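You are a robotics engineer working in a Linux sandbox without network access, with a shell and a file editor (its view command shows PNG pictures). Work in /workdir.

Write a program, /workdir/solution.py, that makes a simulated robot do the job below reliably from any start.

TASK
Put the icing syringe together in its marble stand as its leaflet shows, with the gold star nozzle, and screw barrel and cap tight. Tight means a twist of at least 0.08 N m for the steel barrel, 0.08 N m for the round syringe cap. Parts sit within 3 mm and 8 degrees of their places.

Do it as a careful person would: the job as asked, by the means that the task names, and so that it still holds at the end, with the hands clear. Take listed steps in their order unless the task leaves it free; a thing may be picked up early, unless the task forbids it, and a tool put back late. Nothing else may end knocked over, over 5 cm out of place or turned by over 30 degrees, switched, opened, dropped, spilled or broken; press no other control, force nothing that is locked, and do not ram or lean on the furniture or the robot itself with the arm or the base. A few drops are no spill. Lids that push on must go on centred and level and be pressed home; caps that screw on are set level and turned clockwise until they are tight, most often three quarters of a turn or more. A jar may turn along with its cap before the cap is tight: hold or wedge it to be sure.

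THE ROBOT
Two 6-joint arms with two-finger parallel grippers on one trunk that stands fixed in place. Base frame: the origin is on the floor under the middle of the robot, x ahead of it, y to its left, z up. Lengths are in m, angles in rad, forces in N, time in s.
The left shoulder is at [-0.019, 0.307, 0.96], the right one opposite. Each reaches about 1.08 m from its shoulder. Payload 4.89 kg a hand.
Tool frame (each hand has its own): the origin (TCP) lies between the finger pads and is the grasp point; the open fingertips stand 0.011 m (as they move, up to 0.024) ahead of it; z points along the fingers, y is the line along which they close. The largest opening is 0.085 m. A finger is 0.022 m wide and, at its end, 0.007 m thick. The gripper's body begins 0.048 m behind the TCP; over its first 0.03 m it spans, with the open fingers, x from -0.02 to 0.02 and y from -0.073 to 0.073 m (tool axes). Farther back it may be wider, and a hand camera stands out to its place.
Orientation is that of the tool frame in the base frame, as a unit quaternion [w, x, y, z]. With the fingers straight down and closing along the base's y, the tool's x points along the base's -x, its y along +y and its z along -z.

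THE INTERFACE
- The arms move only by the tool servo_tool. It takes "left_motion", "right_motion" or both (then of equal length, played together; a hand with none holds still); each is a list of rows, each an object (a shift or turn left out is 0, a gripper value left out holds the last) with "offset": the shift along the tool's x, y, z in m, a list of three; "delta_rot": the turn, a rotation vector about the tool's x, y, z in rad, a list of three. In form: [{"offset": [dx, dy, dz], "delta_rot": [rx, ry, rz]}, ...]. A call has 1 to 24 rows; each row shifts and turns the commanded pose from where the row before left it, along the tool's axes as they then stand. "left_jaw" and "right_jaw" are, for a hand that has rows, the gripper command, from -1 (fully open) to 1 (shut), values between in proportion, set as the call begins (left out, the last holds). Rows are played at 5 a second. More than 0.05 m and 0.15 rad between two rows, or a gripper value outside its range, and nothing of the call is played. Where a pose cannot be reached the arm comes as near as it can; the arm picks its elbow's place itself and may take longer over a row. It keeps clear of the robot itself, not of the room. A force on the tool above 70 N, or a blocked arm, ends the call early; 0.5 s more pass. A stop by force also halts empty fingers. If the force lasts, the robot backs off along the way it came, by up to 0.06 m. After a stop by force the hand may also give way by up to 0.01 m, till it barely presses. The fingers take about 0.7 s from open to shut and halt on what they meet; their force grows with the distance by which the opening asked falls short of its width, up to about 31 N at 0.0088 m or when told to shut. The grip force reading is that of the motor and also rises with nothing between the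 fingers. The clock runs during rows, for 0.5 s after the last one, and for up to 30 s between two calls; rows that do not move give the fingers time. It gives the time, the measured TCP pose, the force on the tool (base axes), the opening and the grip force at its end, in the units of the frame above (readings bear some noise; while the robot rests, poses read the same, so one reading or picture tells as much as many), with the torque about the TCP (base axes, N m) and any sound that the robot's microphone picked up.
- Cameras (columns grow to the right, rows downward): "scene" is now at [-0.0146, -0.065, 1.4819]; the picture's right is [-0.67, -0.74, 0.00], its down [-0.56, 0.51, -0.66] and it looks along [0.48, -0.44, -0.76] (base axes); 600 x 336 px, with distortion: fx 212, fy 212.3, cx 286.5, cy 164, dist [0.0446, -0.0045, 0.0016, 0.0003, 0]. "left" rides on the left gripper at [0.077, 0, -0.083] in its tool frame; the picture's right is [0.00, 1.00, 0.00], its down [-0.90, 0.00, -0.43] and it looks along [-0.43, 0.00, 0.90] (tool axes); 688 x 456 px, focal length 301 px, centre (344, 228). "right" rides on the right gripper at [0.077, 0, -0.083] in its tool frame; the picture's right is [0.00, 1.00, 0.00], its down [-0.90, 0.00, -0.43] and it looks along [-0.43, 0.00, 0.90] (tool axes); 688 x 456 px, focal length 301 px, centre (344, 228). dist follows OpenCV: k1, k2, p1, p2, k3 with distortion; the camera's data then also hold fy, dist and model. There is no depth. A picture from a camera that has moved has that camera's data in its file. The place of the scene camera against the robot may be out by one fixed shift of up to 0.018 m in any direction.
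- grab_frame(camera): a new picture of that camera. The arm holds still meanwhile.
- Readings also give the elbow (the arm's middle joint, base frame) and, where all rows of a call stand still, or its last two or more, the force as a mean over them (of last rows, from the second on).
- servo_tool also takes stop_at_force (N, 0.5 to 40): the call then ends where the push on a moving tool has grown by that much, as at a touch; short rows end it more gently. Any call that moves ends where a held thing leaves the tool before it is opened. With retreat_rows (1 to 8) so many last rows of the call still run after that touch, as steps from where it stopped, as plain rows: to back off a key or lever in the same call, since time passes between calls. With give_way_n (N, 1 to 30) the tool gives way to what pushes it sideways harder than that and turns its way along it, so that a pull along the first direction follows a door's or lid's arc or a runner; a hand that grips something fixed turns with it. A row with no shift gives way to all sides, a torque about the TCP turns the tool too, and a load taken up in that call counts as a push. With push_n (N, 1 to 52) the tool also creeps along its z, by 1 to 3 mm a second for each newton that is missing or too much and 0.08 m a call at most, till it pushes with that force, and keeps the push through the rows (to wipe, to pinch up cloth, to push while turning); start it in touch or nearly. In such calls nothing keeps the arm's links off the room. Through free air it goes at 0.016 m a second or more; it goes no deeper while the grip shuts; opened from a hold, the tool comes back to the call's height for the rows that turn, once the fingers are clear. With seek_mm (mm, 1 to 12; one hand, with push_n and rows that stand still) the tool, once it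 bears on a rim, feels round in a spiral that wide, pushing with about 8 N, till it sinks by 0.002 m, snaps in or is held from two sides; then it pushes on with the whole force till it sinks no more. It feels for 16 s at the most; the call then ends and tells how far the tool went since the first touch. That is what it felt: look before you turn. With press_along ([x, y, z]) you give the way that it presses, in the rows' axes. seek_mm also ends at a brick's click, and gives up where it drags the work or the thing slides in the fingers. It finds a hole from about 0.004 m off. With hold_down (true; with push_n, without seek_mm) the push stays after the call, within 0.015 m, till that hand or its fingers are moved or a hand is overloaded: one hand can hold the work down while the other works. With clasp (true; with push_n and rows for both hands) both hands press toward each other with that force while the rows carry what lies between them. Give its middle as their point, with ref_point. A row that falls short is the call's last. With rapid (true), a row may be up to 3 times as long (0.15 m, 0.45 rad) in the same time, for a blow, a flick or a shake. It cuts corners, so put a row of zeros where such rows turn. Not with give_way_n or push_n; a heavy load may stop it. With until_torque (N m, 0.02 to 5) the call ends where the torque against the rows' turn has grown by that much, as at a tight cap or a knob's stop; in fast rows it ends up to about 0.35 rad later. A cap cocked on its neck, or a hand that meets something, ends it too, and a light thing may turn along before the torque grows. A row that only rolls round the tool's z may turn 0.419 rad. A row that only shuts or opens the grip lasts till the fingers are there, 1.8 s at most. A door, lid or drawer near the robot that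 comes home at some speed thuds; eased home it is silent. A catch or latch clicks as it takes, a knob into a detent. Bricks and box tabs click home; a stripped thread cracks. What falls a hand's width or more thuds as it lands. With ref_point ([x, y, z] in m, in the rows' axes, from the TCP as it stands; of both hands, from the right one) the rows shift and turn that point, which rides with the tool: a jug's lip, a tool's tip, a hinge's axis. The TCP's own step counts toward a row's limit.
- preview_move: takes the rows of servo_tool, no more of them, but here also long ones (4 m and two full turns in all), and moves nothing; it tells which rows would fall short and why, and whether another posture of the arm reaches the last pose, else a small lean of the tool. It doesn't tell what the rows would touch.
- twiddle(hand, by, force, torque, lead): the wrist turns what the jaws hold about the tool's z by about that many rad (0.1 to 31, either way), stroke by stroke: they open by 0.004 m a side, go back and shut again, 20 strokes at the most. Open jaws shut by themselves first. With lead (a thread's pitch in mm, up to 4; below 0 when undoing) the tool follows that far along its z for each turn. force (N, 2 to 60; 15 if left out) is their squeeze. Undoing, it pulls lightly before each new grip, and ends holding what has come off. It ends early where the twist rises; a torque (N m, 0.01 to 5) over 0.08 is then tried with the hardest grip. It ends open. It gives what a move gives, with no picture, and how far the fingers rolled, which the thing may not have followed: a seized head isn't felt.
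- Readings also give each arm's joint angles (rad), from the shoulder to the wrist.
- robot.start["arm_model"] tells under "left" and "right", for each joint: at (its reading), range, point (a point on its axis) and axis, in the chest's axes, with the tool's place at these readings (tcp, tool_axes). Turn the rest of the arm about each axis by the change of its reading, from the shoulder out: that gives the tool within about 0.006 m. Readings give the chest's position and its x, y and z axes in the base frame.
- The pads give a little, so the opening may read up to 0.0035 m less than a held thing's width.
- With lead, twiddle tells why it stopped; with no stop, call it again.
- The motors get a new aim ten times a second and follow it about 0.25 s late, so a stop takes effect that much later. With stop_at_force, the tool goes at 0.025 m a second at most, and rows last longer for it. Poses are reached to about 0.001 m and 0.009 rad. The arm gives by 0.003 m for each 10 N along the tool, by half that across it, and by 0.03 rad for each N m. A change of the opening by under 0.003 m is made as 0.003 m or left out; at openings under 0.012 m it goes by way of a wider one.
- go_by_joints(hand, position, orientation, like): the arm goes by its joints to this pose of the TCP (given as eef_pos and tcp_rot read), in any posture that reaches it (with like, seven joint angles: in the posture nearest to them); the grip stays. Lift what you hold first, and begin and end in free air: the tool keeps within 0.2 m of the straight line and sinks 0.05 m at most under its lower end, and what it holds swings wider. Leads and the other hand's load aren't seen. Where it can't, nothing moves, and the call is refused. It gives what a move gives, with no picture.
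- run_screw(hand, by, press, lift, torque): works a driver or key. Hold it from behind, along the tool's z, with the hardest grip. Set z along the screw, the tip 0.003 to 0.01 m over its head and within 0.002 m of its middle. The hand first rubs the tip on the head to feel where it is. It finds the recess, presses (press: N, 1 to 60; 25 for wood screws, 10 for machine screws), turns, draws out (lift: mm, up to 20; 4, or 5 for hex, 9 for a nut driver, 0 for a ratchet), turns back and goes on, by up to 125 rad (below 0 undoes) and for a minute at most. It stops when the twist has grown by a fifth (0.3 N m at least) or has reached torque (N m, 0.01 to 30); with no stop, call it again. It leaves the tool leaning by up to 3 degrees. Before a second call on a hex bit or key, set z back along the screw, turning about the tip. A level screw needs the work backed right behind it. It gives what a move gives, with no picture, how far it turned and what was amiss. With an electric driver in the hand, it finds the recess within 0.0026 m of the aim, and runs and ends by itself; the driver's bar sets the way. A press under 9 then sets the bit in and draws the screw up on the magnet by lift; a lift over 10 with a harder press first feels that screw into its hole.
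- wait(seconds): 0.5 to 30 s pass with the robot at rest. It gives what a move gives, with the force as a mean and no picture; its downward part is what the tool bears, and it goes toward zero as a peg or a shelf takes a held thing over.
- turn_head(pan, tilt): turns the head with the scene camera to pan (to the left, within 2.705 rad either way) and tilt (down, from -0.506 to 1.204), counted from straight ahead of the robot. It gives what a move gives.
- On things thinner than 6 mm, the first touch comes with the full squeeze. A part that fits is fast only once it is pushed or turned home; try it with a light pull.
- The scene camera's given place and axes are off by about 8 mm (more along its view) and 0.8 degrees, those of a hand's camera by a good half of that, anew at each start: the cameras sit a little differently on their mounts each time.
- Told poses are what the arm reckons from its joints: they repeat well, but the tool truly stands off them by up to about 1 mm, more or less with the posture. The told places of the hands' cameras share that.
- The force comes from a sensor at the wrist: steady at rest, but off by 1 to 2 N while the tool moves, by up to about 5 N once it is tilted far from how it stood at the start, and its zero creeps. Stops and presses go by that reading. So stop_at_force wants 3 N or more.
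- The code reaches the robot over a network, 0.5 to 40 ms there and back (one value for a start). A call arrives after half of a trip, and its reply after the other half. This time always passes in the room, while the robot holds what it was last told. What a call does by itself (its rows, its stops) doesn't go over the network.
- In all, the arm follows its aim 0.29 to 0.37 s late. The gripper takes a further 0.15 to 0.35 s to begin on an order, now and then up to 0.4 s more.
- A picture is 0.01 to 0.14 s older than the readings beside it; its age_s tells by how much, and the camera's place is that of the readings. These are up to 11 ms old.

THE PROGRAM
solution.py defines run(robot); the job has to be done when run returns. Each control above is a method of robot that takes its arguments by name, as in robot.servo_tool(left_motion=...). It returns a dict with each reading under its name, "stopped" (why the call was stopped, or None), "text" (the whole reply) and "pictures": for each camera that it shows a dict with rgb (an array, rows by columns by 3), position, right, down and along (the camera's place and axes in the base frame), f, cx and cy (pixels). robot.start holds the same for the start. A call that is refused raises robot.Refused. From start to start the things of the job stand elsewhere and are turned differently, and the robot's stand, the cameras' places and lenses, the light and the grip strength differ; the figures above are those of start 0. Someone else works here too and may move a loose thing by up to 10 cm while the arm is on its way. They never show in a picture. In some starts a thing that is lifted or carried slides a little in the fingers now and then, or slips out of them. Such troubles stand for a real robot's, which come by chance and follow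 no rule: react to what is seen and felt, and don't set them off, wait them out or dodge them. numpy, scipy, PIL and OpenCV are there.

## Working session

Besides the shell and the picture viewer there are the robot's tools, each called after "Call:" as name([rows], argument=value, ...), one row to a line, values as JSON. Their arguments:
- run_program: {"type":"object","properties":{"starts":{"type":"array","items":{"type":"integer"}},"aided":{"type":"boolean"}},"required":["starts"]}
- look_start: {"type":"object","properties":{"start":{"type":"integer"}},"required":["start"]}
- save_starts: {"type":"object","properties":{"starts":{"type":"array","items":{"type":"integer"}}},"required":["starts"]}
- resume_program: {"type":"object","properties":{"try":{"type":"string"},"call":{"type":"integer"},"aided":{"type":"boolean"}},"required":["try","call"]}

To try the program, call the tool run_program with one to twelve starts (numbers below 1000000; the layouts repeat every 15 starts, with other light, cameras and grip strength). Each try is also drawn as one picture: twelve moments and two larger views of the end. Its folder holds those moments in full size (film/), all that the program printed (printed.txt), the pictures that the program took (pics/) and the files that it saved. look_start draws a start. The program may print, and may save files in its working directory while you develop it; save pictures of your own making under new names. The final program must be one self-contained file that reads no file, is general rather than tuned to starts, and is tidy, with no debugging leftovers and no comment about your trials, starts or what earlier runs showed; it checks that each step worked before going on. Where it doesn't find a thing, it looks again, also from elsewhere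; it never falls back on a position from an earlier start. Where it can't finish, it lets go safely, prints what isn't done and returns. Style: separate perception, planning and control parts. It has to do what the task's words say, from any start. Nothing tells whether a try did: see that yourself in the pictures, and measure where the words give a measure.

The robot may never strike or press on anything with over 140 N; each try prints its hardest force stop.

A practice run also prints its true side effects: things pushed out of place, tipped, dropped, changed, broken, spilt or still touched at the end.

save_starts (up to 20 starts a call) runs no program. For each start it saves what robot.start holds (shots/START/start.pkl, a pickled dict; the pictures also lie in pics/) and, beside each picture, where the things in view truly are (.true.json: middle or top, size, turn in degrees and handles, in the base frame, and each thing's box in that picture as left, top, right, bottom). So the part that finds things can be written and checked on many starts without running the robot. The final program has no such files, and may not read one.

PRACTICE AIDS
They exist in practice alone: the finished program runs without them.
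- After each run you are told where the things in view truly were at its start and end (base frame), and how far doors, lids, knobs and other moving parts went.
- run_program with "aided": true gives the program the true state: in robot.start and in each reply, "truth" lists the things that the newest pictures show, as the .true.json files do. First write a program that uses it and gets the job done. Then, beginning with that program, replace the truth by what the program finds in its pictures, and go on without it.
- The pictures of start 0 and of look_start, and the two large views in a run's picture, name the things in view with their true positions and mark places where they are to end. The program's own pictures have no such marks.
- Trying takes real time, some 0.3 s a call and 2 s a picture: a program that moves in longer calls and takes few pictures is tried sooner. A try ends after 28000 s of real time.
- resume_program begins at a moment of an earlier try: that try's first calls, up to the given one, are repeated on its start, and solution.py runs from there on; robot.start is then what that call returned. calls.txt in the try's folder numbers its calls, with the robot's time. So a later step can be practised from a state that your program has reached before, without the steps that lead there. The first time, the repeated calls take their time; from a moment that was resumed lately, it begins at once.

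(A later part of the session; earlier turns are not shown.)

```bash
cd /workdir; ls; ls runs | tail -30; wc -l src/*; cat build.sh
```

```text
build.sh
dev
old
pics
runs
shots
solution.py
src
start0
017_start43
018_start43
019_start45
019_start46
019_start47
019_start48
019_start49
019_start50
020_start45
020_start49
020_start51
020_start52
020_start53
020_start54
021_start49
021_start55
021_start56
021_start57
021_start58
021_start59
022_start60
022_start61
022_start62
022_start63
022_start64
022_start65
022_start66
022_start67
022_start68
022_start69
  163 src/10_geometry.py
  169 src/15_shapes.py
  201 src/20_camera.py
  234 src/25_fit.py
  136 src/28_scene.py
  263 src/40_planning.py
  146 src/50_control.py
  558 src/60_job.py
 1870 total
#!/bin/bash
cd /workdir; cat src/*.py > solution.py; for f in "$@"; do cat dev/$f.py >> solution.py; done; python3 -c "import ast;ast.parse(open('solution.py').read())" && wc -l solution.py
```

```bash
cd /workdir; cat src/60_job.py
```

```text
# ======================================================================================
# THE JOB
# ======================================================================================

SURVEY_Z = 1.05
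# ahead of and to the left of the work's centre, then yaw and pitch, as seen from the arm's base
SURVEY = [(0, 0, -2.4, -0.45), (-0.03, 0.14, -1.7, -0.1), (-0.22, 0.18, -0.8, 0.3), (-0.12, 0, 0, 0),
          (-0.2, 0, 0, 0.45), (-0.2, -0.2, 0.8, 0.25), (-0.03, -0.14, 1.7, -0.1), (0, 0, 2.5, -0.4)]
RECEIVER = {COLLAR: STAND, NOZZLE: COLLAR, BARREL: COLLAR, PLUNGER: BARREL, CAP: BARREL}
LEAST_SCORE = {STAND: 0.5, COLLAR: 0.5, NOZZLE: 0.35, BARREL: 0.5, PLUNGER: 0.45, CAP: 0.6}
LEAST_KNOWN_SCORE = 0.3
UNREADABLE = (ValueError, LookupError, TypeError, cv2.error)  # what pictures with nothing to go by give rise to
HOVER = 0.012
END_OVER_END = frame(BARREL.length * UP, turn([0, np.pi, 0]))


@dataclass
class Load:
    """A held part: its frame in the hand, that frame as the camera shows it, and the way back."""
    part: Part
    in_hand: np.ndarray
    shown: Sighting
    way_back: Transfer


class Job:
    def __init__(self, robot):
        self.arms = [Arm(robot, side) for side in ("right", "left")]
        self.arm = self.load = self.centre = self.grid = None
        self.clutter = self.fixtures = self.bare = self.inland = None
        self.seen, self.done = {}, []
        self.barrel_read = False

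    # ---- getting about ----

    def others(self, part):
        return [sighting for other, sighting in self.seen.items() if other is not part]

    def terrain(self, without=None):
        return Terrain(self.grid, self.clutter, self.others(without))

    def travel(self, goal, gap):
        """Takes the empty hand to the frame by a free way. Tells whether there was one."""
        arm = self.arm
        points = np.concatenate([hand_points(gap), hand_points(round(arm.gap, 2))])
        for corners in itertools.islice(routes(arm.kinematics, self.terrain(), arm.tool, goal, points, 0.04), 4):
            if arm.can_follow(corners):
                arm.move(*corners, gap=gap)
                return True
        return False

    def rise(self):
        """Takes the hand up to where nothing on the table reaches."""
        arm, tool = self.arm, self.arm.tool
        inward = unit((arm.kinematics.base - tool[:3, 3]) * [1, 1, 0])
        if tool[2, 3] > SURVEY_Z - 0.01:
            return
        goals = [frame([*(tool[:3, 3] + way * inward)[:2], SURVEY_Z], tool_rotation(tool_angles(tool[:3, :3])[0]))
                 for way in (0, 0.06, 0.12, 0.2, -0.08)]
        goals = [goal for goal in goals if arm.kinematics.solve(goal)[1]]
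        if self.grid is None or not any(self.travel(goal, round(arm.gap, 2)) for goal in goals):
            arm.move(shifted(tool, 0.05 * UP), *goals[:1])

    def use(self, arm):
        """Parks the other arm at its side."""
        if arm is not self.arm:
            if self.arm:
                self.rise()
            for self.arm in sorted(self.arms, key=lambda other: other is arm):
                self.rise()
                if self.arm is not arm:
                    side = -self.arm.kinematics.sign
                    self.arm.move(frame([0.36, 0.62 * side, 1.12], tool_rotation(0.5 * side)), gap=FULL_GAP)

    def view_from(self, goals, gap):
        """A picture from the first of the frames that the hand can get to, or None."""
        return self.arm.look() if any(self.travel(goal, gap) for goal in goals[:6]) else None

    def close_views(self, target, elevation, distances, count=2):
        """Pictures of a point from sides well apart."""
        arm, terrain, gap = self.arm, self.terrain(), 0.07
        directions = np.cos(elevation) * heading(np.radians(np.arange(0, 360, 30))) + np.sin(elevation) * UP
        goals = viewpoints(arm.kinematics, terrain, arm.mount, gap, target, directions, distances)
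        views = []
        while len(views) < count and (view := self.view_from(goals, gap)):
            views.append(view)
            sides = unit(((goals @ arm.mount)[:, :3, 3] - target) * [1, 1, 0])
            goals = goals[sides @ unit((view.pose[:3, 3] - target) * [1, 1, 0]) < np.cos(3.4 / count)]
        return views or [arm.look()]

    # ---- finding things ----

    def find_work(self):
        """Looks from high up for the pink parts, and takes the free table round them as the work's centre."""
        for yaw, arm in itertools.product((0, 0.6, -0.6), self.arms):
            self.use(arm)
            side = -arm.kinematics.sign
            arm.move(frame([0.5, 0.25 * side, 1.15], tool_rotation(yaw, 0, 0.15)), gap=FULL_GAP)
            view = arm.look()
            for spot in ([0.68, 0.05 * side], [0.58, 0.5 * side]):
                self.centre = work_centre(view.picture, view.tool, view.gap, spot)
                if self.centre is not None:
                    return self.use(min(self.arms, key=lambda arm: np.linalg.norm(self.centre - arm.kinematics.base[:2])
                                        + 0.1 * (arm is not self.arm)))
        raise Mishap("the parts are nowhere in sight")

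    def survey_views(self, centre):
        arm, views = self.arm, []
        self.rise()
        bearing = np.arctan2(*(centre - arm.kinematics.base[:2])[::-1])
        nothing = Terrain(Grid.around(centre, 0.1, 0.05), np.full((2, 2), TABLE_Z), [])
        for ahead, left, yaw, pitch in SURVEY:
            shifts = np.array(sorted(np.arange(-0.3, 0.2, 0.02), key=abs))
            places = [*centre, SURVEY_Z] + (ahead + shifts[:, None]) * heading(bearing) + left * heading(bearing + np.pi / 2)
            goals = frame(places, tool_rotation(bearing + yaw, 0, pitch))
            for goal in goals[nothing.clearance(arm.kinematics, goals, hand_points(FULL_GAP)) > 0][:9:3]:
                if arm.can_follow([goal]):
                    arm.move(goal, gap=FULL_GAP)
                    views.append(arm.look())
                    break
        if len(views) < 3:
            raise Mishap("the table could not be seen from enough sides")
        return views

    def survey(self):
        """Finds the parts and the clutter afresh, and looks further round while a part is missing."""
        arm, views = self.arm, self.survey_views(self.centre)
        self.grid = self.grid or Grid.around(self.centre, 1.3, 0.005)
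        if not arm.calibrated:
            shift = reading_offset(views)
            arm.offset = arm.offset + shift
            for view in views:
                view.tool = shifted(view.tool, shift)
            arm.camera.error = Features(views).mount_error()
            learn_table_colour(views, self.centre)
        for elsewhere in ([0, 0.25], [0, -0.25], [0.2, 0], None):
            volume = Volume(views, self.grid)
            self.identify(volume)
            missing = [part for part in [STAND, *ASSEMBLY] if part not in self.seen]
            if not missing or elsewhere is None:
                break
            views = views[:len(SURVEY)] + self.survey_views(self.centre + elsewhere)
        if not arm.calibrated:
            refine(list(self.seen.values()), views, (3, 2, 2), mount=True)
        self.clutter = clutter_heights(volume, list(self.seen.values()), Features(views).points())
        if self.fixtures is None and not missing:
            self.fixtures = self.clutter
        self.bare, outline = table_area(volume)
        self.inland = self.grid.step * ndimage.distance_transform_edt(outline)
        if missing and missing[0] in [STAND, *ASSEMBLY[:len(self.done) + 1]]:
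            raise Stuck(f"the {missing[0].name} can't be found")
        if not arm.calibrated:
            views += self.close_views(self.seen[STAND].middle, 1.2, [0.2, 0.24, 0.3])
            refine(list(self.seen.values()), views, (3, 2, 2), mount=True)
            arm.calibrated = True
        self.centre = np.mean([sighting.middle[:2] for sighting in self.seen.values()], 0)

    def identify(self, volume):
        """Finds the stand with what sits in it, then the loose parts."""
        earlier = self.seen
        self.seen = {part: earlier[part] for part in [STAND, *self.done] if part in earlier}
        if not self.seen or not self.stand_is_there(volume.views):
            stand = detect(STAND, volume, [], TABLE_Z)
            if stand is None or stand.score < LEAST_SCORE[STAND]:
                self.seen = {}
                return
            self.seen = {part: Sighting(part, shifted(stand.pose, (part.seat - part.thread) * UP))
                         for part in [STAND, *self.done]}
        for part in ASSEMBLY[len(self.done):]:
            others = self.others(part)
            fixtures = np.full(volume.grid.points.shape[:2], TABLE_Z) if self.fixtures is None else self.fixtures
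            occupied = Terrain(self.grid, fixtures, others).heights[::2, ::2]
            best = detect(part, volume, others, occupied)
            if part is ASSEMBLY[len(self.done)] and self.fixtures is not None:
                best = likeliest([best, self.sight_in_seat(part, volume.views),
                                  detect(part, volume, others, occupied, fallen=True)])
            if best and best.score >= LEAST_SCORE[part]:
                self.seen[part] = best
            elif part in earlier and part is not ASSEMBLY[len(self.done)]:
                self.seen[part] = earlier[part]  # Still to be kept clear of; it is measured before it is taken.
        self.barrel_read = False

    def stand_is_there(self, views):
        try:
            self.track_assembly(views, 0.01)
        except Mishap:
            return False
        return (agreement(self.seen[STAND], views, self.others(STAND)) or 0.0) > LEAST_SCORE[STAND]

    def seat(self, part):
        """The part's frame once it is set in place, on the axis of the part that takes it."""
        stand = self.seen[STAND].pose
        return frame([*self.seen[RECEIVER[part]].middle[:2], stand[2, 3] + part.seat], stand[:3, :3])

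    def sight_in_seat(self, part, views):
        """The part standing straight in its seat, unless it fits clearly better askew or perched on it."""
        seat, others = self.seat(part), self.others(part)
        straight = locate(Sighting(part, seat, SEATED), views, np.outer([0, -part.thread], UP), others)
        askew = locate(Sighting(part, seat, LOOSE), views, np.outer([0, 0.006, 0.012, 0.019], UP), others)
        best = askew if askew.score > straight.score + 0.15 else straight
        best.score -= 50 * max(np.linalg.norm((best.middle - part.middle(seat))[:2]) - 0.003, 0)
        return best

    def is_seated(self, part):
        sighting = self.seen[part]
        off = sighting.middle - part.middle(self.seat(part))
        return (np.linalg.norm(off[:2]) < 0.005 and -0.004 - part.thread < off[2] < 0.004
                and sighting.tilt < np.radians(7))

    def track(self, part, views, limit):
        """Measures a loose part again where it was last seen."""
        old, others = self.seen[part], self.others(part)
        new = Sighting(part, old.pose)
        refine([new], views, (8, 5, 3, 2), others)
        score = agreement(new, views, others)
        if score is not None:
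            if score < LEAST_KNOWN_SCORE or np.linalg.norm(new.middle - old.middle) > limit:
                raise Mishap(f"the {part.name} is no longer where it was")
            self.seen[part] = new
        return self.seen[part]

    def track_assembly(self, views, limit, held=()):
        """Measures the stand again, as one body with what is assembled in it."""
        group = [Sighting(part, self.seen[part].pose) for part in [*self.done[::-1], STAND]]
        others = [sighting for part, sighting in self.seen.items() if part not in [STAND, *self.done, *(
            sighting.part for sighting in held)]] + [*held]
        if len(views) == 1:  # One picture tells little about the distance, so that is left as it was.
            group[0].spread, group[0].axes = ACROSS_SIGHT, facing(group[0].middle - views[0].pose[:3, 3])
        refine(group, views, (8, 5, 3, 2), others, rigid=True)
        scores = [score for sighting in group if (score := agreement(sighting, views, others + group)) is not None]
        shift = group[0].middle - self.seen[group[0].part].middle
        if np.linalg.norm(shift) > limit or (scores and np.mean(scores) < 0.35):
            raise Mishap("the stand is no longer where it was")
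        for sighting in group:
            self.seen[sighting.part] = Sighting(sighting.part, shifted(sighting.pose, -shift * UP))

    def look_closer(self, part):
        """Measures a part that has come to lie askew or on something, from near by."""
        sighting, others = self.seen[part], self.others(part)
        views = self.close_views(sighting.middle, 1.0, [0.17, 0.2, 0.24, 0.3], 3)
        sighting = locate(sighting, views, np.concatenate([np.zeros((1, 3)), 0.004 * np.eye(3), -0.004 * np.eye(3)]),
                          others)
        if sighting.score < LEAST_SCORE[part]:
            raise Mishap(f"the {part.name} is not where it seemed to be")
        self.seen[part] = replace(sighting, spread=RESTING)

    def read_barrel(self):
        """Looks into the barrel's mouths: the chamfered one has to come on top."""
        arm, evidence = self.arm, 0.0
        for end in (1, 0):
            pose = self.seen[BARREL].pose
            mouth, outward = pose[:3, 3] + end * BARREL.length * pose[:3, 2], (2 * end - 1) * pose[:3, 2]
            directions = unit(np.cos(0.9) * heading(np.radians(np.arange(0, 360, 15))) + np.sin(0.9) * UP)
            directions = directions[np.argsort(-directions @ outward)]
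            directions = directions[directions @ outward > 0.45]
            view = self.view_from(viewpoints(arm.kinematics, self.terrain(), arm.mount, 0.07, mouth + 0.012 * outward,
                                             directions, [0.17, 0.2, 0.24]), 0.07)
            if view:
                gleam = rim_gleam(self.track(BARREL, [view], 0.006).pose, end, view)
                evidence += 0.0 if gleam is None else (2 * end - 1) * (gleam - 0.25)
        if evidence < 0:
            self.seen[BARREL].pose = self.seen[BARREL].pose @ END_OVER_END
        self.barrel_read = True

    # ---- handling parts ----

    def entry(self, part):
        """The height at which the part's foot hangs clear over what is assembled."""
        return HOVER + max(self.seen[other].pose[2, 3] + other.length for other in [STAND, *self.done])

    def begin_transfer(self, part):
        """Chooses how to carry the part, and brings the open hand before it. None if there is no way."""
        terrain, source, seat = self.terrain(part), self.seen[part].pose, self.seat(part)
        bare, rise = self.grid.at(self.bare, terrain.grid.points), self.entry(part) - seat[2, 3]
        for arms in ([self.arm], self.arms):
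            for transfer in transfers(arms, terrain, bare, part, source, seat, rise):
                way = self.carry_route(part, transfer, transfer.take, invert(transfer.take) @ source, terrain)
                if way and (transfer.arm is not self.arm or (
                        self.travel(backed(transfer.take, APPROACH), transfer.grip.opening)
                        and self.arm.can_follow([transfer.take, *way, transfer.leave]))):
                    return transfer
        return None

    def shove(self, part):
        """Pushes a part that can't be gripped where it is out into the open, or changes arms for that."""
        terrain = self.terrain(part)
        bare = self.grid.at(self.bare, terrain.grid.points)
        for arm in sorted(self.arms, key=lambda arm: arm is not self.arm):
            for start, end in shoves(arm, terrain, self.terrain(), bare, self.seen[part])[:12]:
                if arm is not self.arm:
                    return self.use(arm)
                if self.travel(backed(start, APPROACH), 0.0) and arm.can_follow([start, end]):
                    if arm.feel(start):
                        raise Mishap(f"the fingers touched something beside the {part.name}")
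                    arm.feel(end, 6.0)
                    clear = shifted(arm.tool, 0.004 * unit(start[:3, 3] - end[:3, 3]))
                    return arm.move(clear, backed(clear, APPROACH))
        raise Mishap(f"there is no way to take the {part.name}")

    def carry_route(self, part, transfer, tool, in_hand, terrain):
        """The way from the grasp to where the part hangs over its target, or None.

        The part stays over the table and rises on the way, so that it would not fall far.
        """
        def keeps_over_table(corners):
            inland = self.grid.at(self.inland, part.middle(np.array(corners) @ in_hand))
            return inland.min() > min(inland[0], inland[-1], 0.15) - 0.015

        kinematics, over = transfer.arm.kinematics, self.hover(part, transfer, in_hand)
        points = np.concatenate([hand_points(transfer.grip.width), load_points(part, in_hand)])
        lifts = shifted(np.array([tool] * 8), np.linspace(0.015, 0.12, 8)[:, None] * UP)
        lifts = lifts[terrain.clearance(kinematics, lifts, points) >= 0]
        if not len(lifts):
            return None
        back = (part.middle(tool @ in_hand) - part.middle(over @ in_hand)) * [1, 1, 0]
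        gate = shifted(over, min(0.07, np.linalg.norm(back)) * unit(back))
        is_level_free = terrain.clearance(kinematics, kinematics.path([gate, over]), points).min() > 0.01
        for goal, is_wanted in [(gate, keeps_over_table)] * int(is_level_free) + [(over, keeps_over_table), (over, None)]:
            for way in routes(kinematics, terrain, lifts[0], goal, points, 0.008, is_wanted):
                return [lifts[0], *way, over]
        return None

    def hover(self, part, transfer, in_hand):
        """The tool's frame with the part straight over its target."""
        goal = self.aim(part, transfer, in_hand)
        return shifted(goal, (self.entry(part) - self.seat(part)[2, 3] if transfer.final else 0.02) * UP)

    def aim(self, part, transfer, in_hand):
        """The tool's frame that puts the part, as it sits in the hand, on its target."""
        target = self.seat(part) if transfer.final else transfer.target
        planned = transfer.leave @ in_hand
        spin = np.arctan2(*(target[:3, :3].T @ planned[:3, 0])[1::-1])
        if part.spin_period:
            spin -= wrap(spin, part.spin_period)
        return target @ frame(rotation=yawed(spin)) @ invert(in_hand)

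    def sight_in_hand(self, part, in_hand, slide, view):
        """The held part in the tool's frame, as one picture shows it. It may have slid so far."""
        spread = IN_HAND * [1, 1, 1, *[1 if part.length > 0.1 else 0.01] * 3]
        shifts = [(x, 0, z) for x, z in itertools.product(np.arange(-slide, slide + 1e-4, 0.003), repeat=2)]
        sighting = locate(Sighting(part, view.tool @ in_hand, spread, view.tool[:3, :3]), [view], shifts)
        return replace(sighting, pose=invert(view.tool) @ sighting.pose)

    def follow_load(self, view, grip, trusting):
        """Measures how the held part has slid between the pads. Gives how far.

        One picture tells little about the distance, so unless it is trusted, a small shift along
        the line of sight does not count.
        """
        load, before = self.load, self.load.shown
        shown = self.sight_in_hand(load.part, before.pose, 0.009, view)
        if shown.score < 0.8 * before.score:
            shown = self.sight_in_hand(load.part, before.pose, 0.027, view)
        old, new = (carry(sighting.pose, grip.height * UP[None])[0] for sighting in (before, shown))
        slide, across = np.linalg.norm([new - old, np.cross(new - old, unit(old - self.arm.mount[:3, 3]))], axis=1)
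        if trusting or slide > 0.008 or across > 0.0016:
            load.in_hand, load.shown = shown.pose @ invert(before.pose) @ load.in_hand, shown
        return slide

    def pick(self, part, transfer):
        """Takes the part, and notes how it sits in the hand and how the camera shows that."""
        arm, planned = self.arm, invert(transfer.take) @ self.seen[part].pose
        goal = self.track(part, [arm.look()], 0.006).pose @ invert(planned)
        if difference(backed(goal, APPROACH), arm.tool)[0] > 0.002:
            arm.move(backed(goal, APPROACH))
        if arm.feel(goal):
            raise Mishap(f"the fingers touched something beside the {part.name}")
        pose = self.track(part, [arm.look()], 0.003).pose
        arm.grip(part, transfer.grip.width)
        # The pads centre and square the part; it keeps its place and its lean between them.
        found, contact = invert(arm.tool) @ pose, transfer.grip.height * UP
        lean = Rotation.from_matrix(found[:3, :3] @ planned[:3, :3].T).as_rotvec() * [0, 1, 0]
        rotation = turn(lean) @ planned[:3, :3]
        in_hand = frame(carry(found, contact[None])[0] * [1, 0, 1] - rotation @ contact, rotation)
        shown = self.sight_in_hand(part, in_hand, 0.003, arm.look())
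        in_hand[1, 3] += (shown.middle - part.middle(in_hand))[1]
        self.load = Load(part, in_hand, shown, Transfer(arm, transfer.grip, arm.tool, arm.tool, pose))

    def transfer(self, part):
        """Takes the part to its seat, or to a place from where it can be taken better."""
        transfer = self.begin_transfer(part)
        if transfer is None:
            self.shove(part)
        elif transfer.arm is not self.arm:
            self.use(transfer.arm)
        else:
            self.pick(part, transfer)
            self.deliver(transfer)
            if transfer.final:
                self.inspect(part)
            if not transfer.topples:
                return
        self.survey()

    def deliver(self, transfer):
        """Carries the held part to the transfer's target, sets it down there and lets go."""
        arm, load, part = self.arm, self.load, self.load.part
        way = self.carry_route(part, transfer, arm.tool, load.in_hand, self.terrain(part))
        if not way:
            raise Mishap(f"there is no way to carry the {part.name}")
        arm.move(*way)
        for attempt in range(5):
            view = arm.look()
            slide = self.follow_load(view, transfer.grip, trusting=attempt > 0)
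            if transfer.final:
                self.track_assembly([view], 0.005, [Sighting(part, view.tool @ load.in_hand)])
            arm.move(self.hover(part, transfer, load.in_hand))
            if self.lower(part, transfer, load.in_hand, may_seek=attempt > 0 and slide < 0.002):
                self.seen[part] = Sighting(part, self.aim(part, transfer, load.in_hand) @ load.in_hand)
                return self.let_go(transfer.grip)
            arm.move(self.hover(part, transfer, load.in_hand))
        raise Mishap(f"the {part.name} does not go in")

    def lower(self, part, transfer, in_hand, may_seek):
        """Lowers the held part till it bears or may be left to slide in. Tells whether it got so far."""
        arm, goal = self.arm, self.aim(part, transfer, in_hand)
        if transfer.final and part.fall:  # The fingers stay just above the rim, so that they can open.
            goal[2, 3], beyond = max(goal[2, 3], transfer.leave[2, 3]), 0.0
        else:
            beyond = 0.003 + part.thread
        rim = self.seen[RECEIVER[part]].pose[2, 3] + RECEIVER[part].length
        leeway = max(0.004, (rim - (goal @ in_hand)[2, 3]) / 2) if transfer.final else 0.008
        short = lambda: arm.tool[2, 3] - goal[2, 3]
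        touched = arm.feel(shifted(goal, -beyond * UP), 4.0)
        if touched and transfer.final and may_seek and short() > leeway:
            arm.seek()
            touched = arm.feel(shifted(arm.tool, -(short() + beyond) * UP), 4.0)
        arrived = short() <= leeway
        if touched and arrived and not beyond:
            arm.move(shifted(arm.tool, 0.002 * UP))
        return arrived

    def let_go(self, grip):
        self.load = None
        self.arm.set_gap(grip.opening)
        self.arm.move(backed(self.arm.tool, APPROACH))

    def inspect(self, part):
        """Measures the assembly, and the part in its seat, from two sides."""
        top = part.middle(self.seat(part)) + part.length / 2 * UP
        views = self.close_views(top, 1.1, [0.17, 0.2, 0.24, 0.3])
        self.seen[part] = Sighting(part, self.seat(part))
        self.track_assembly(views, 0.01)
        self.seen[part] = self.sight_in_seat(part, views)
        if self.seen[part].score < 0.6 * LEAST_SCORE[part] or not self.is_seated(part):
            raise Mishap(f"the {part.name} does not sit in its place")

    def stroke_range(self, part):
        """The tool's frames, in clockwise order, through which the hand can turn the seated part."""
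        grip = part.turning_grip
        place = self.seat(part)[:3, 3] + (grip.height + tip_reach(grip.width) - grip.depth) * UP
        kinematics, terrain = self.arm.kinematics, self.terrain(part)
        bearing = kinematics.sign * kinematics.solve(frame(place, FINGERS_DOWN))[0][0]
        tools = frame(place, tool_rotation(bearing - np.arange(-2.8, 2.81, 0.1)))
        points = hand_points(grip.opening)
        free = np.minimum(*(terrain.clearance(kinematics, frames, points)
                            for frames in (tools, backed(tools, APPROACH)))) > 0.003
        labels, count = ndimage.label(free)
        return tools[labels == 1 + np.bincount(labels)[1:].argmax()] if count else tools[:0]

    def screw(self, part):
        """Turns the part clockwise, stroke by stroke, till it is tight. Tells whether it got so."""
        arm, grip, tools = self.arm, part.turning_grip, self.stroke_range(part)
        while len(tools) > 10 and not (self.travel(backed(tools[0], APPROACH), grip.opening)
                                       and arm.can_follow(tools[::5])):
            tools = tools[3:-3]
        if len(tools) <= 10:
            raise Mishap(f"there is no room to turn the {part.name}")
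        start = shifted(tools[0], (self.track(part, [arm.look()], 0.005).middle - tools[0][:3, 3]) * [1, 1, 0])
        if arm.feel(start):
            raise Mishap(f"the fingers touched something beside the {part.name}")
        tight = False
        for stroke in range(int(np.ceil(130 / len(tools)))):
            if stroke:
                arm.set_gap(grip.opening)
                arm.move(frame(arm.tool[:3, 3], start[:3, :3]))
            arm.grip(part, grip.width)
            if tight := arm.stroke(0.1 * (len(tools) - 1), engage=not stroke):
                break
        self.let_go(grip)
        return tight

    # ---- the order of work ----

    def advance(self, part):
        """Does what the part needs next."""
        if part not in self.seen:
            self.survey()
        if self.seen[part].spread is LOOSE:
            self.look_closer(part)
        if not self.is_seated(part):
            if part is BARREL and not self.barrel_read and np.sin(self.seen[part].tilt) > 0.7:
                self.read_barrel()
            self.transfer(part)
            return
        if part.thread:
            tight = self.screw(part)
            self.inspect(part)
            if not tight and part is BARREL:
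                self.seen[part].pose = self.seen[part].pose @ END_OVER_END
                self.barrel_read = True
                return
            if not tight or self.seen[part].pose[2, 3] > self.seat(part)[2, 3] - part.thread + 0.003:
                raise Mishap(f"the {part.name} has not gone down its thread")
        seat = self.seat(part)
        self.seen[part] = Sighting(part, frame([*self.seen[part].middle[:2], seat[2, 3] - part.thread], seat[:3, :3]))
        self.done.append(part)

    def back_off(self):
        """Puts back what the hand holds and draws the hand back."""
        arm = self.arm
        if arm.holding and self.load:
            try:
                self.deliver(self.load.way_back)
            except Mishap:
                if arm.holding:
                    arm.feel(shifted(arm.tool, -0.2 * UP), 4.0)
        self.load = None
        arm.set_gap(min(arm.gap + 0.012, FULL_GAP))
        if arm.tool[2, 3] < SURVEY_Z - APPROACH:
            arm.feel(backed(arm.tool, 0.05))
        self.rise()

    def work(self):
        mishaps, lost = [], True
        for _ in range(40):
            try:
                if lost:
                    if self.centre is None:
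                        self.find_work()
                    else:
                        self.back_off()
                    self.survey()
                    lost = False
                if len(self.done) == len(ASSEMBLY):
                    return
                self.advance(ASSEMBLY[len(self.done)])
            except (Mishap, *UNREADABLE) as mishap:
                print(f"Looking again: {mishap}.")
                mishaps, lost = [*mishaps, str(mishap)], True
                if len(mishaps) > 14 or mishaps.count(str(mishap)) > 5:
                    return


def run(robot):
    job = Job(robot)
    try:
        job.work()
    except Stuck as error:
        print(f"Giving up: {error}.")
    try:
        job.back_off() if job.arm.holding else job.rise()
    except (Mishap, *UNREADABLE) as mishap:
        print(f"The hand could not be drawn back: {mishap}.")
    left = [part.name for part in ASSEMBLY if part not in job.done]
    print("Not done: " + ", ".join(left) + "." if left else "The syringe is assembled; barrel and cap are tight.")
```

```bash
cd /workdir; cat src/10_geometry.py src/15_shapes.py
```

```text
"""Assembles the icing syringe in its marble stand, in the order of the leaflet:
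collar, star nozzle, barrel (screwed tight), plunger, cap (screwed tight).

The file has five parts: geometry, perception, planning, control and the job itself.
Units are m, rad, N and s; frames are 4x4 matrices in the robot's base frame.
"""
import itertools
from dataclasses import dataclass, field, replace
from functools import cached_property, lru_cache

import cv2
import numpy as np
from scipy import ndimage
from scipy.optimize import least_squares
from scipy.spatial import ConvexHull
from scipy.spatial.transform import Rotation

# ======================================================================================
# GEOMETRY: frames, the arms, the gripper and the parts
# ======================================================================================

TABLE_Z = 0.74
UP = np.array([0.0, 0.0, 1.0])
FINGERS_DOWN = np.diag([-1.0, 1.0, -1.0])
FULL_GAP = 0.085


def unit(v):
    v = np.asarray(v, float)
    return v / np.maximum(np.linalg.norm(v, axis=-1, keepdims=True), 1e-12)


def wrap(angle, period=2 * np.pi):
    return (angle + period / 2) % period - period / 2


def heading(angle):
    return np.stack([np.cos(angle), np.sin(angle), np.zeros_like(angle)], -1)


def frame(position=(0, 0, 0), rotation=np.eye(3)):
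    """Builds one frame, or a stack of them."""
    position, rotation = np.asarray(position, float), np.asarray(rotation, float)
    out = np.zeros(np.broadcast_shapes(position.shape[:-1], rotation.shape[:-2]) + (4, 4))
    out[..., :3, :3], out[..., :3, 3], out[..., 3, 3] = rotation, position, 1.0
    return out


def invert(frames):
    back = np.swapaxes(frames[..., :3, :3], -1, -2)
    return frame(-np.einsum("...ij,...j->...i", back, frames[..., :3, 3]), back)


def carry(frames, points):
    """Points given in each of the frames, as seen from outside."""
    return points @ np.swapaxes(frames[..., :3, :3], -1, -2) + frames[..., None, :3, 3]


def turn(vector):
    vector = np.asarray(vector, float)
    return Rotation.from_rotvec(vector.reshape(-1, 3)).as_matrix().reshape(vector.shape + (3,))


def yawed(angle):
    return turn(np.multiply.outer(angle, UP))


def facing(along):
    """Axes whose z points this way, for one direction or a stack of them."""
    right = unit(np.cross(along, [1, 0, 0.01]))
    return np.stack([right, np.cross(unit(along), right), unit(along)], -1)


def shifted(frames, shift):
    out = frames.copy()
    out[..., :3, 3] += shift
    return out


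def difference(a, b):
    """Distance and angle between two frames."""
    return (np.linalg.norm(a[:3, 3] - b[:3, 3]),
            Rotation.from_matrix(a[:3, :3].T @ b[:3, :3]).magnitude())


def tool_rotation(yaw, roll=0.0, pitch=0.0):
    """Fingers down with the camera looking toward yaw; pitch leans the fingers that way."""
    angles = np.stack(np.broadcast_arrays(yaw, roll, np.negative(pitch)), -1)
    matrices = Rotation.from_euler("ZXY", angles.reshape(-1, 3)).as_matrix()
    return matrices.reshape(angles.shape + (3,)) @ FINGERS_DOWN


def tool_angles(rotation):
    return Rotation.from_matrix(rotation @ FINGERS_DOWN).as_euler("ZXY") * [1, 1, -1]


class Kinematics:
    """Closed-form inverse kinematics of one arm, elbow up, from the robot's own model."""

    def __init__(self, start, side):
        model = start["arm_model"][side]
        point, axis = np.array(model["point"]), np.array(model["axis"])
        self.base = point[0] + start["chest position"]
        self.sign = axis[0][2]
        across = axis[1]
        in_plane = lambda v: np.linalg.norm(v - across * (v @ across))
        self.upper = in_plane(point[3] - point[1])
        self.fore = in_plane(point[4] - point[3])
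        self.offset = (point[5] - point[0]) @ across
        self.wrist = abs((point[6] - point[5]) @ axis[5])
        self.hand = abs((np.array(model["tcp"]) - point[5]) @ axis[6])
        self.limits = np.array(model["range"])[[0, 1, 3, 4, 5, 6]]
        self.limits += [[0.1, -0.1], [0.1, -0.1], [0.3, -0.17], [0.1, -0.1], [0, 0], [0.1, -0.1]]
        self.limits[4] = 0.35, np.pi - 0.35

    def solve(self, tools):
        """Joint angles, whether they are allowed, and the links' end points."""
        along, back = tools[..., :3, 2], -tools[..., :3, 0]
        wrist = tools[..., :3, 3] - self.hand * along
        reach = wrist - self.base
        radius = np.maximum(np.hypot(reach[..., 0], reach[..., 1]), abs(self.offset) + 1e-3)
        swing = np.arctan2(reach[..., 1], reach[..., 0]) - np.arcsin(self.offset / radius)
        out, across = heading(swing), heading(swing + np.pi / 2)
        link = unit(np.cross(along, across))
        dot = lambda a, b: np.sum(a * b, -1)
        far, high = dot(reach - self.wrist * link, out), (reach - self.wrist * link)[..., 2]
        cosine = (far ** 2 + high ** 2 - self.upper ** 2 - self.fore ** 2) / (2 * self.upper * self.fore)
        elbow = np.arccos(np.clip(cosine, -1, 1))
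        lift = np.arctan2(far, high) - np.arctan2(self.fore * np.sin(elbow),
                                                  self.upper + self.fore * np.cos(elbow))
        joints = np.stack([
            self.sign * swing, lift, elbow,
            lift + elbow + np.arctan2(link[..., 2], dot(link, out)),
            np.arccos(np.clip(self.sign * dot(along, across), -1, 1)),
            self.sign * np.arctan2(dot(np.cross(link, back), along), dot(link, back))], -1)
        allowed = np.all((joints >= self.limits[:, 0]) & (joints <= self.limits[:, 1]), -1)
        elbow_at = self.base + self.upper * (np.sin(lift)[..., None] * out + np.cos(lift)[..., None] * UP)
        knee = wrist - self.wrist * link
        return joints, allowed, np.stack([elbow_at, knee - self.offset * across, knee, wrist], -2)

    def coordinates(self, tool):
        """Position, yaw, roll and pitch, with the yaw counted as the last joint winds."""
        joints = self.solve(tool)[0]
        yaw, roll, pitch = tool_angles(tool[:3, :3])
        wound = self.sign * (joints[0] - joints[5])
        return np.array([*tool[:3, 3], wound + wrap(yaw - wound), roll, pitch])

    def path(self, tools, step=0.012, angle_step=0.07):
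        """Closely spaced frames through the given ones."""
        knots = [self.coordinates(tool) for tool in tools]
        rows = [knots[0][None]]
        for a, b in zip(knots, knots[1:]):
            count = int(np.ceil(max(np.linalg.norm(b[:3] - a[:3]) / step,
                                    np.abs(b[3:] - a[3:]).sum() / angle_step, 1)))
            rows.append(np.linspace(a, b, count + 1)[1:])
        rows = np.concatenate(rows)
        return frame(rows[:, :3], tool_rotation(*rows[:, 3:].T))


def tip_reach(gap):
    """How far the fingertips stand ahead of the TCP at this opening."""
    return np.interp(gap, [0, 0.017, 0.029, 0.042, 0.053, 0.0685, 0.085],
                     [0.024, 0.0244, 0.0238, 0.0223, 0.0203, 0.0168, 0.011])


PAD_BOXES, FINGER_BOXES = (0, 1, 4, 5), (0, 1, 2, 4, 5, 6)


def gripper_boxes(gap):
    """The hand as boxes in the tool frame, each given by its lowest and highest corner."""
    tip, half = tip_reach(gap), gap / 2
    finger = np.array([[[-0.011, half, tip - 0.038], [0.011, half + 0.007, tip]],
                       [[-0.011, half, tip - 0.038], [0.011, half + 0.014, tip - 0.007]],
                       [[-0.014, half, -0.05], [0.014, half + 0.022, tip - 0.030]],
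                       [[-0.02, min(half, 0.02), -0.09], [0.02, half + 0.033, tip - 0.050]]])
    body = [[[-0.02, -0.04, -0.105], [0.02, 0.04, -0.048]],
            [[-0.04, -0.04, -0.14], [0.04, 0.04, -0.085]],
            [[-0.058, -0.02, -0.125], [-0.03, 0.02, -0.085]],
            [[0.04, -0.018, -0.12], [0.102, 0.018, -0.083]]]
    return np.concatenate([finger, np.sort(finger * [1, -1, 1], axis=1), body])


def box_faces(boxes):
    """The six sides of each box, as quadrilaterals that face outward."""
    picks = np.array(list(itertools.product((0, 1), repeat=3)))
    corners = boxes[:, picks, [0, 1, 2]]
    sides = [[0, 1, 3, 2], [4, 6, 7, 5], [0, 4, 5, 1], [2, 3, 7, 6], [0, 2, 6, 4], [1, 5, 7, 3]]
    return corners[:, sides].reshape(-1, 4, 3)


def face_normals(faces):
    return unit(np.cross(faces[:, 2] - faces[:, 0], faces[:, 3] - faces[:, 1]))


TABLE, PINK, GOLD, GREY = range(4)
SPOKES = np.radians(np.arange(0, 360, 10))
ROUND = np.ones(len(SPOKES))
HEXAGON = 1 / np.cos(SPOKES % (np.pi / 3) - np.pi / 6)
SLAB = 1 / np.maximum(np.abs(np.cos(SPOKES)) / 1.2, np.abs(np.sin(SPOKES)))


@dataclass(frozen=True)
class Grip:
    """The pads close on a point of a part's axis, at this height, where the part has this width.

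    The fingertips reach past that point by depth; it lies aside of the pads' middle line.
    For taking and leaving, the fingers open by spare more than the width. They close across the
    axis, turned about it by spin from the part's flats, or else along it (endwise).
    """
    height: float
    width: float
    depth: float
    aside: float = 0.0
    spare: float = 0.016
    spin: float = 0.0
    endwise: bool = False

    @property
    def opening(self):
        return self.width + self.spare


def corner_grips(height, width, depth, aside):
    """Grips with either corner of the pads, for a leaning hand close over the table."""
    return [Grip(height, width, depth, way * aside, 0.01) for way in (1, -1)]


@dataclass(eq=False)
class Part:
    """A part as a mesh round its z axis, with its foot at the origin as it sits in the syringe.

    profile: a closed loop of (half width, height, outline, material of the next band), in mm.
    rests: its tilt, in degrees, for each way in which it can lie on a flat top.
    topples: for tilts at which it may be let go, the rest into which it then settles.
    grips: the ways to hold it, the best one first.
    seat: height of its foot over the table once it has been set in place.
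    fall: how far it may be left to slide into its seat.
    thread: how far it sinks from there as it is screwed tight, held by turning_grip.
    """
    name: str
    profile: list
    rests: list
    topples: dict = field(default_factory=dict)
    grips: list = field(default_factory=list)
    seat: float = 0.0
    fall: float = 0.0
    thread: float = 0.0
    turning_grip: Grip = None
    spin_period: float = 0.0

    def __post_init__(self):
        rings, materials = [], []
        for (r, z, outline, material), (r2, z2, outline2, _) in zip(
                self.profile, self.profile[1:] + self.profile[:1]):
            for share in np.arange(0, 1, 1 / max(np.ceil(abs(z2 - z) / 12), 1)):
                radii = (1 - share) * r * outline + share * r2 * outline2
                rings.append(radii[:, None] * heading(SPOKES) + (z + share * (z2 - z)) * UP)
                materials.append(material)
        mesh = np.array(rings) / 1000
        beside, above = np.roll(mesh, -1, 1), np.roll(mesh, -1, 0)
        self.faces = np.stack([mesh, beside, np.roll(beside, -1, 0), above], 2).reshape(-1, 4, 3)
        self.materials = np.repeat(materials, len(SPOKES))
        self.normals, self.centres = face_normals(self.faces), self.faces.mean(1)
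        self.areas = np.linalg.norm(np.cross(self.faces[:, 2] - self.faces[:, 0],
                                             self.faces[:, 3] - self.faces[:, 1]), axis=1) / 2
        self.edges = np.concatenate([self.faces[:, [0, 1]], self.faces[:, [0, 3]]])
        index = np.arange(len(self.faces)).reshape(-1, len(SPOKES))
        self.sides = np.stack([np.tile(index.ravel(), 2),
                               np.append(np.roll(index, 1, 0), np.roll(index, 1, 1))], 1)
        self.creases = np.prod(self.normals[self.sides], 1).sum(1) < 0.8
        self.breadths = np.linalg.norm(self.faces[:, 3] - self.faces[:, 0], axis=1)[self.sides].max(1)
        self.hull = ConvexHull(mesh.reshape(-1, 3)).equations
        self.length = mesh[..., 2].max()
        self.radius = np.hypot(mesh[..., 0], mesh[..., 1]).max()

    def resting(self, tilt, middle, yaw=0.0, support=TABLE_Z):
        """Its frame when it touches the support at this tilt, with its middle over the given point."""
        rotation = yawed(yaw) @ turn([np.radians(tilt), 0, 0])
        position = np.asarray(middle[:2]) - rotation[:2, 2] * self.length / 2
        return frame([*position, support - np.min(self.faces @ rotation[2])], rotation)

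    def middle(self, pose):
        return pose[..., :3, 3] + pose[..., :3, 2] * self.length / 2


STAND = Part("stand",
             [(16, 0, ROUND, GREY), (50, 0, SLAB, GREY), (50, 50, SLAB, GREY),
              (29.25, 50, HEXAGON, GREY), (26.75, 47.5, HEXAGON, GREY),
              (26.75, 36, HEXAGON, GREY), (16, 36, ROUND, GREY)],
             rests=[0], spin_period=np.pi)
COLLAR = Part("collar",
              [(12.5, 0, ROUND, PINK), (26, 0, HEXAGON, PINK), (26, 28, HEXAGON, PINK),
               (23.3, 28, ROUND, PINK), (22.5, 26, ROUND, PINK), (22.5, 4, ROUND, PINK),
               (12.5, 4, ROUND, PINK)],
              rests=[0, 90, 180], topples={45: 0, 60: 0, 90: 90},
              grips=[Grip(0.02, 0.052, 0.006), Grip(0.014, 0.052, 0.008), Grip(0.008, 0.052, 0.006),
                     Grip(0.014, 0.052, 0.001, spare=0.008), Grip(0.014, 0.028, -0.006, spare=0.01, endwise=True),
                     Grip(0.014, 0.059, 0.006, spare=0.01, spin=np.pi / 6)],
              seat=0.036, fall=0.007, spin_period=np.pi / 3)
NOZZLE = Part("star nozzle",
              [(0.5, 0, ROUND, GOLD), (5, 0, ROUND, GOLD), (10.7, 24, ROUND, GOLD),
               (14.3, 27.5, ROUND, GOLD), (14.8, 39, ROUND, GOLD), (13, 39, ROUND, GOLD)],
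              rests=[0, 71, 180], topples={90: 71, 105: 71},
              grips=[Grip(0.033, 0.0295, 0.012), Grip(0.033, 0.0295, 0.006),
                     Grip(0.032, 0.0295, 0.004, spare=0.008), *corner_grips(0.032, 0.0295, 0.0035, 0.0075),
                     Grip(0.014, 0.019, 0.003, spare=0.012), Grip(0.005, 0.014, 0.004, spare=0.012)],
              seat=0.012, fall=0.036)
THREADED_END = [(19.4, 0), (20.3, 0)] + [(21.9 - 1.3 * (n % 2), 2.7 + 1.5 * n) for n in range(7)]
BARREL = Part("barrel",
              [(r, z, ROUND, GREY) for r, z in THREADED_END]
              + [(r, 105 - z, ROUND, GREY) for r, z in reversed(THREADED_END)],
              rests=[0, 90],
              grips=[Grip(0.055, 0.044, 0.013), Grip(0.068, 0.044, 0.013), Grip(0.088, 0.044, 0.018),
                     *(Grip(height, 0.044, 0.009, spare=0.008) for height in (0.055, 0.08, 0.025))],
              seat=0.045, thread=0.0047, turning_grip=Grip(0.088, 0.044, 0.018))
PLUNGER = Part("plunger",
               [(0.5, 0, ROUND, GREY), (18.3, 0, ROUND, GREY), (18.7, 10, ROUND, GREY),
                (4.5, 10, ROUND, GREY), (4.5, 118, ROUND, PINK), (7.8, 118, ROUND, PINK),
                (7.8, 134, ROUND, PINK), (5.2, 138, ROUND, PINK), (0.5, 138, ROUND, PINK)],
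               rests=[0, 95],
               grips=[Grip(0.128, 0.0155, 0.014), *(Grip(height, 0.009, 0.006) for height in (0.05, 0.075)),
                      Grip(0.127, 0.0155, 0.005, spare=0.01), Grip(0.005, 0.01, -0.007, spare=0.01, endwise=True)],
               seat=0.051)
CAP = Part("cap",
           [(22.7, 0, ROUND, PINK), (27, 0, ROUND, PINK), (27, 16, ROUND, PINK),
            (25.3, 19, ROUND, PINK), (9, 19, ROUND, PINK), (9.2, 15, ROUND, PINK),
            (22.7, 15, ROUND, PINK)],
           rests=[0, 90, 180], topples={45: 0, 60: 0},
           grips=[Grip(0.01, 0.053, 0.007), Grip(0.012, 0.053, 0.004), Grip(0.009, 0.053, 0.006, spare=0.008),
                  *corner_grips(0.008, 0.053, 0.005, 0.005), Grip(0.0095, 0.019, -0.006, spare=0.01, endwise=True)],
           seat=0.136, thread=0.0045, turning_grip=Grip(0.01, 0.053, 0.007))
ASSEMBLY = [COLLAR, NOZZLE, BARREL, PLUNGER, CAP]
```

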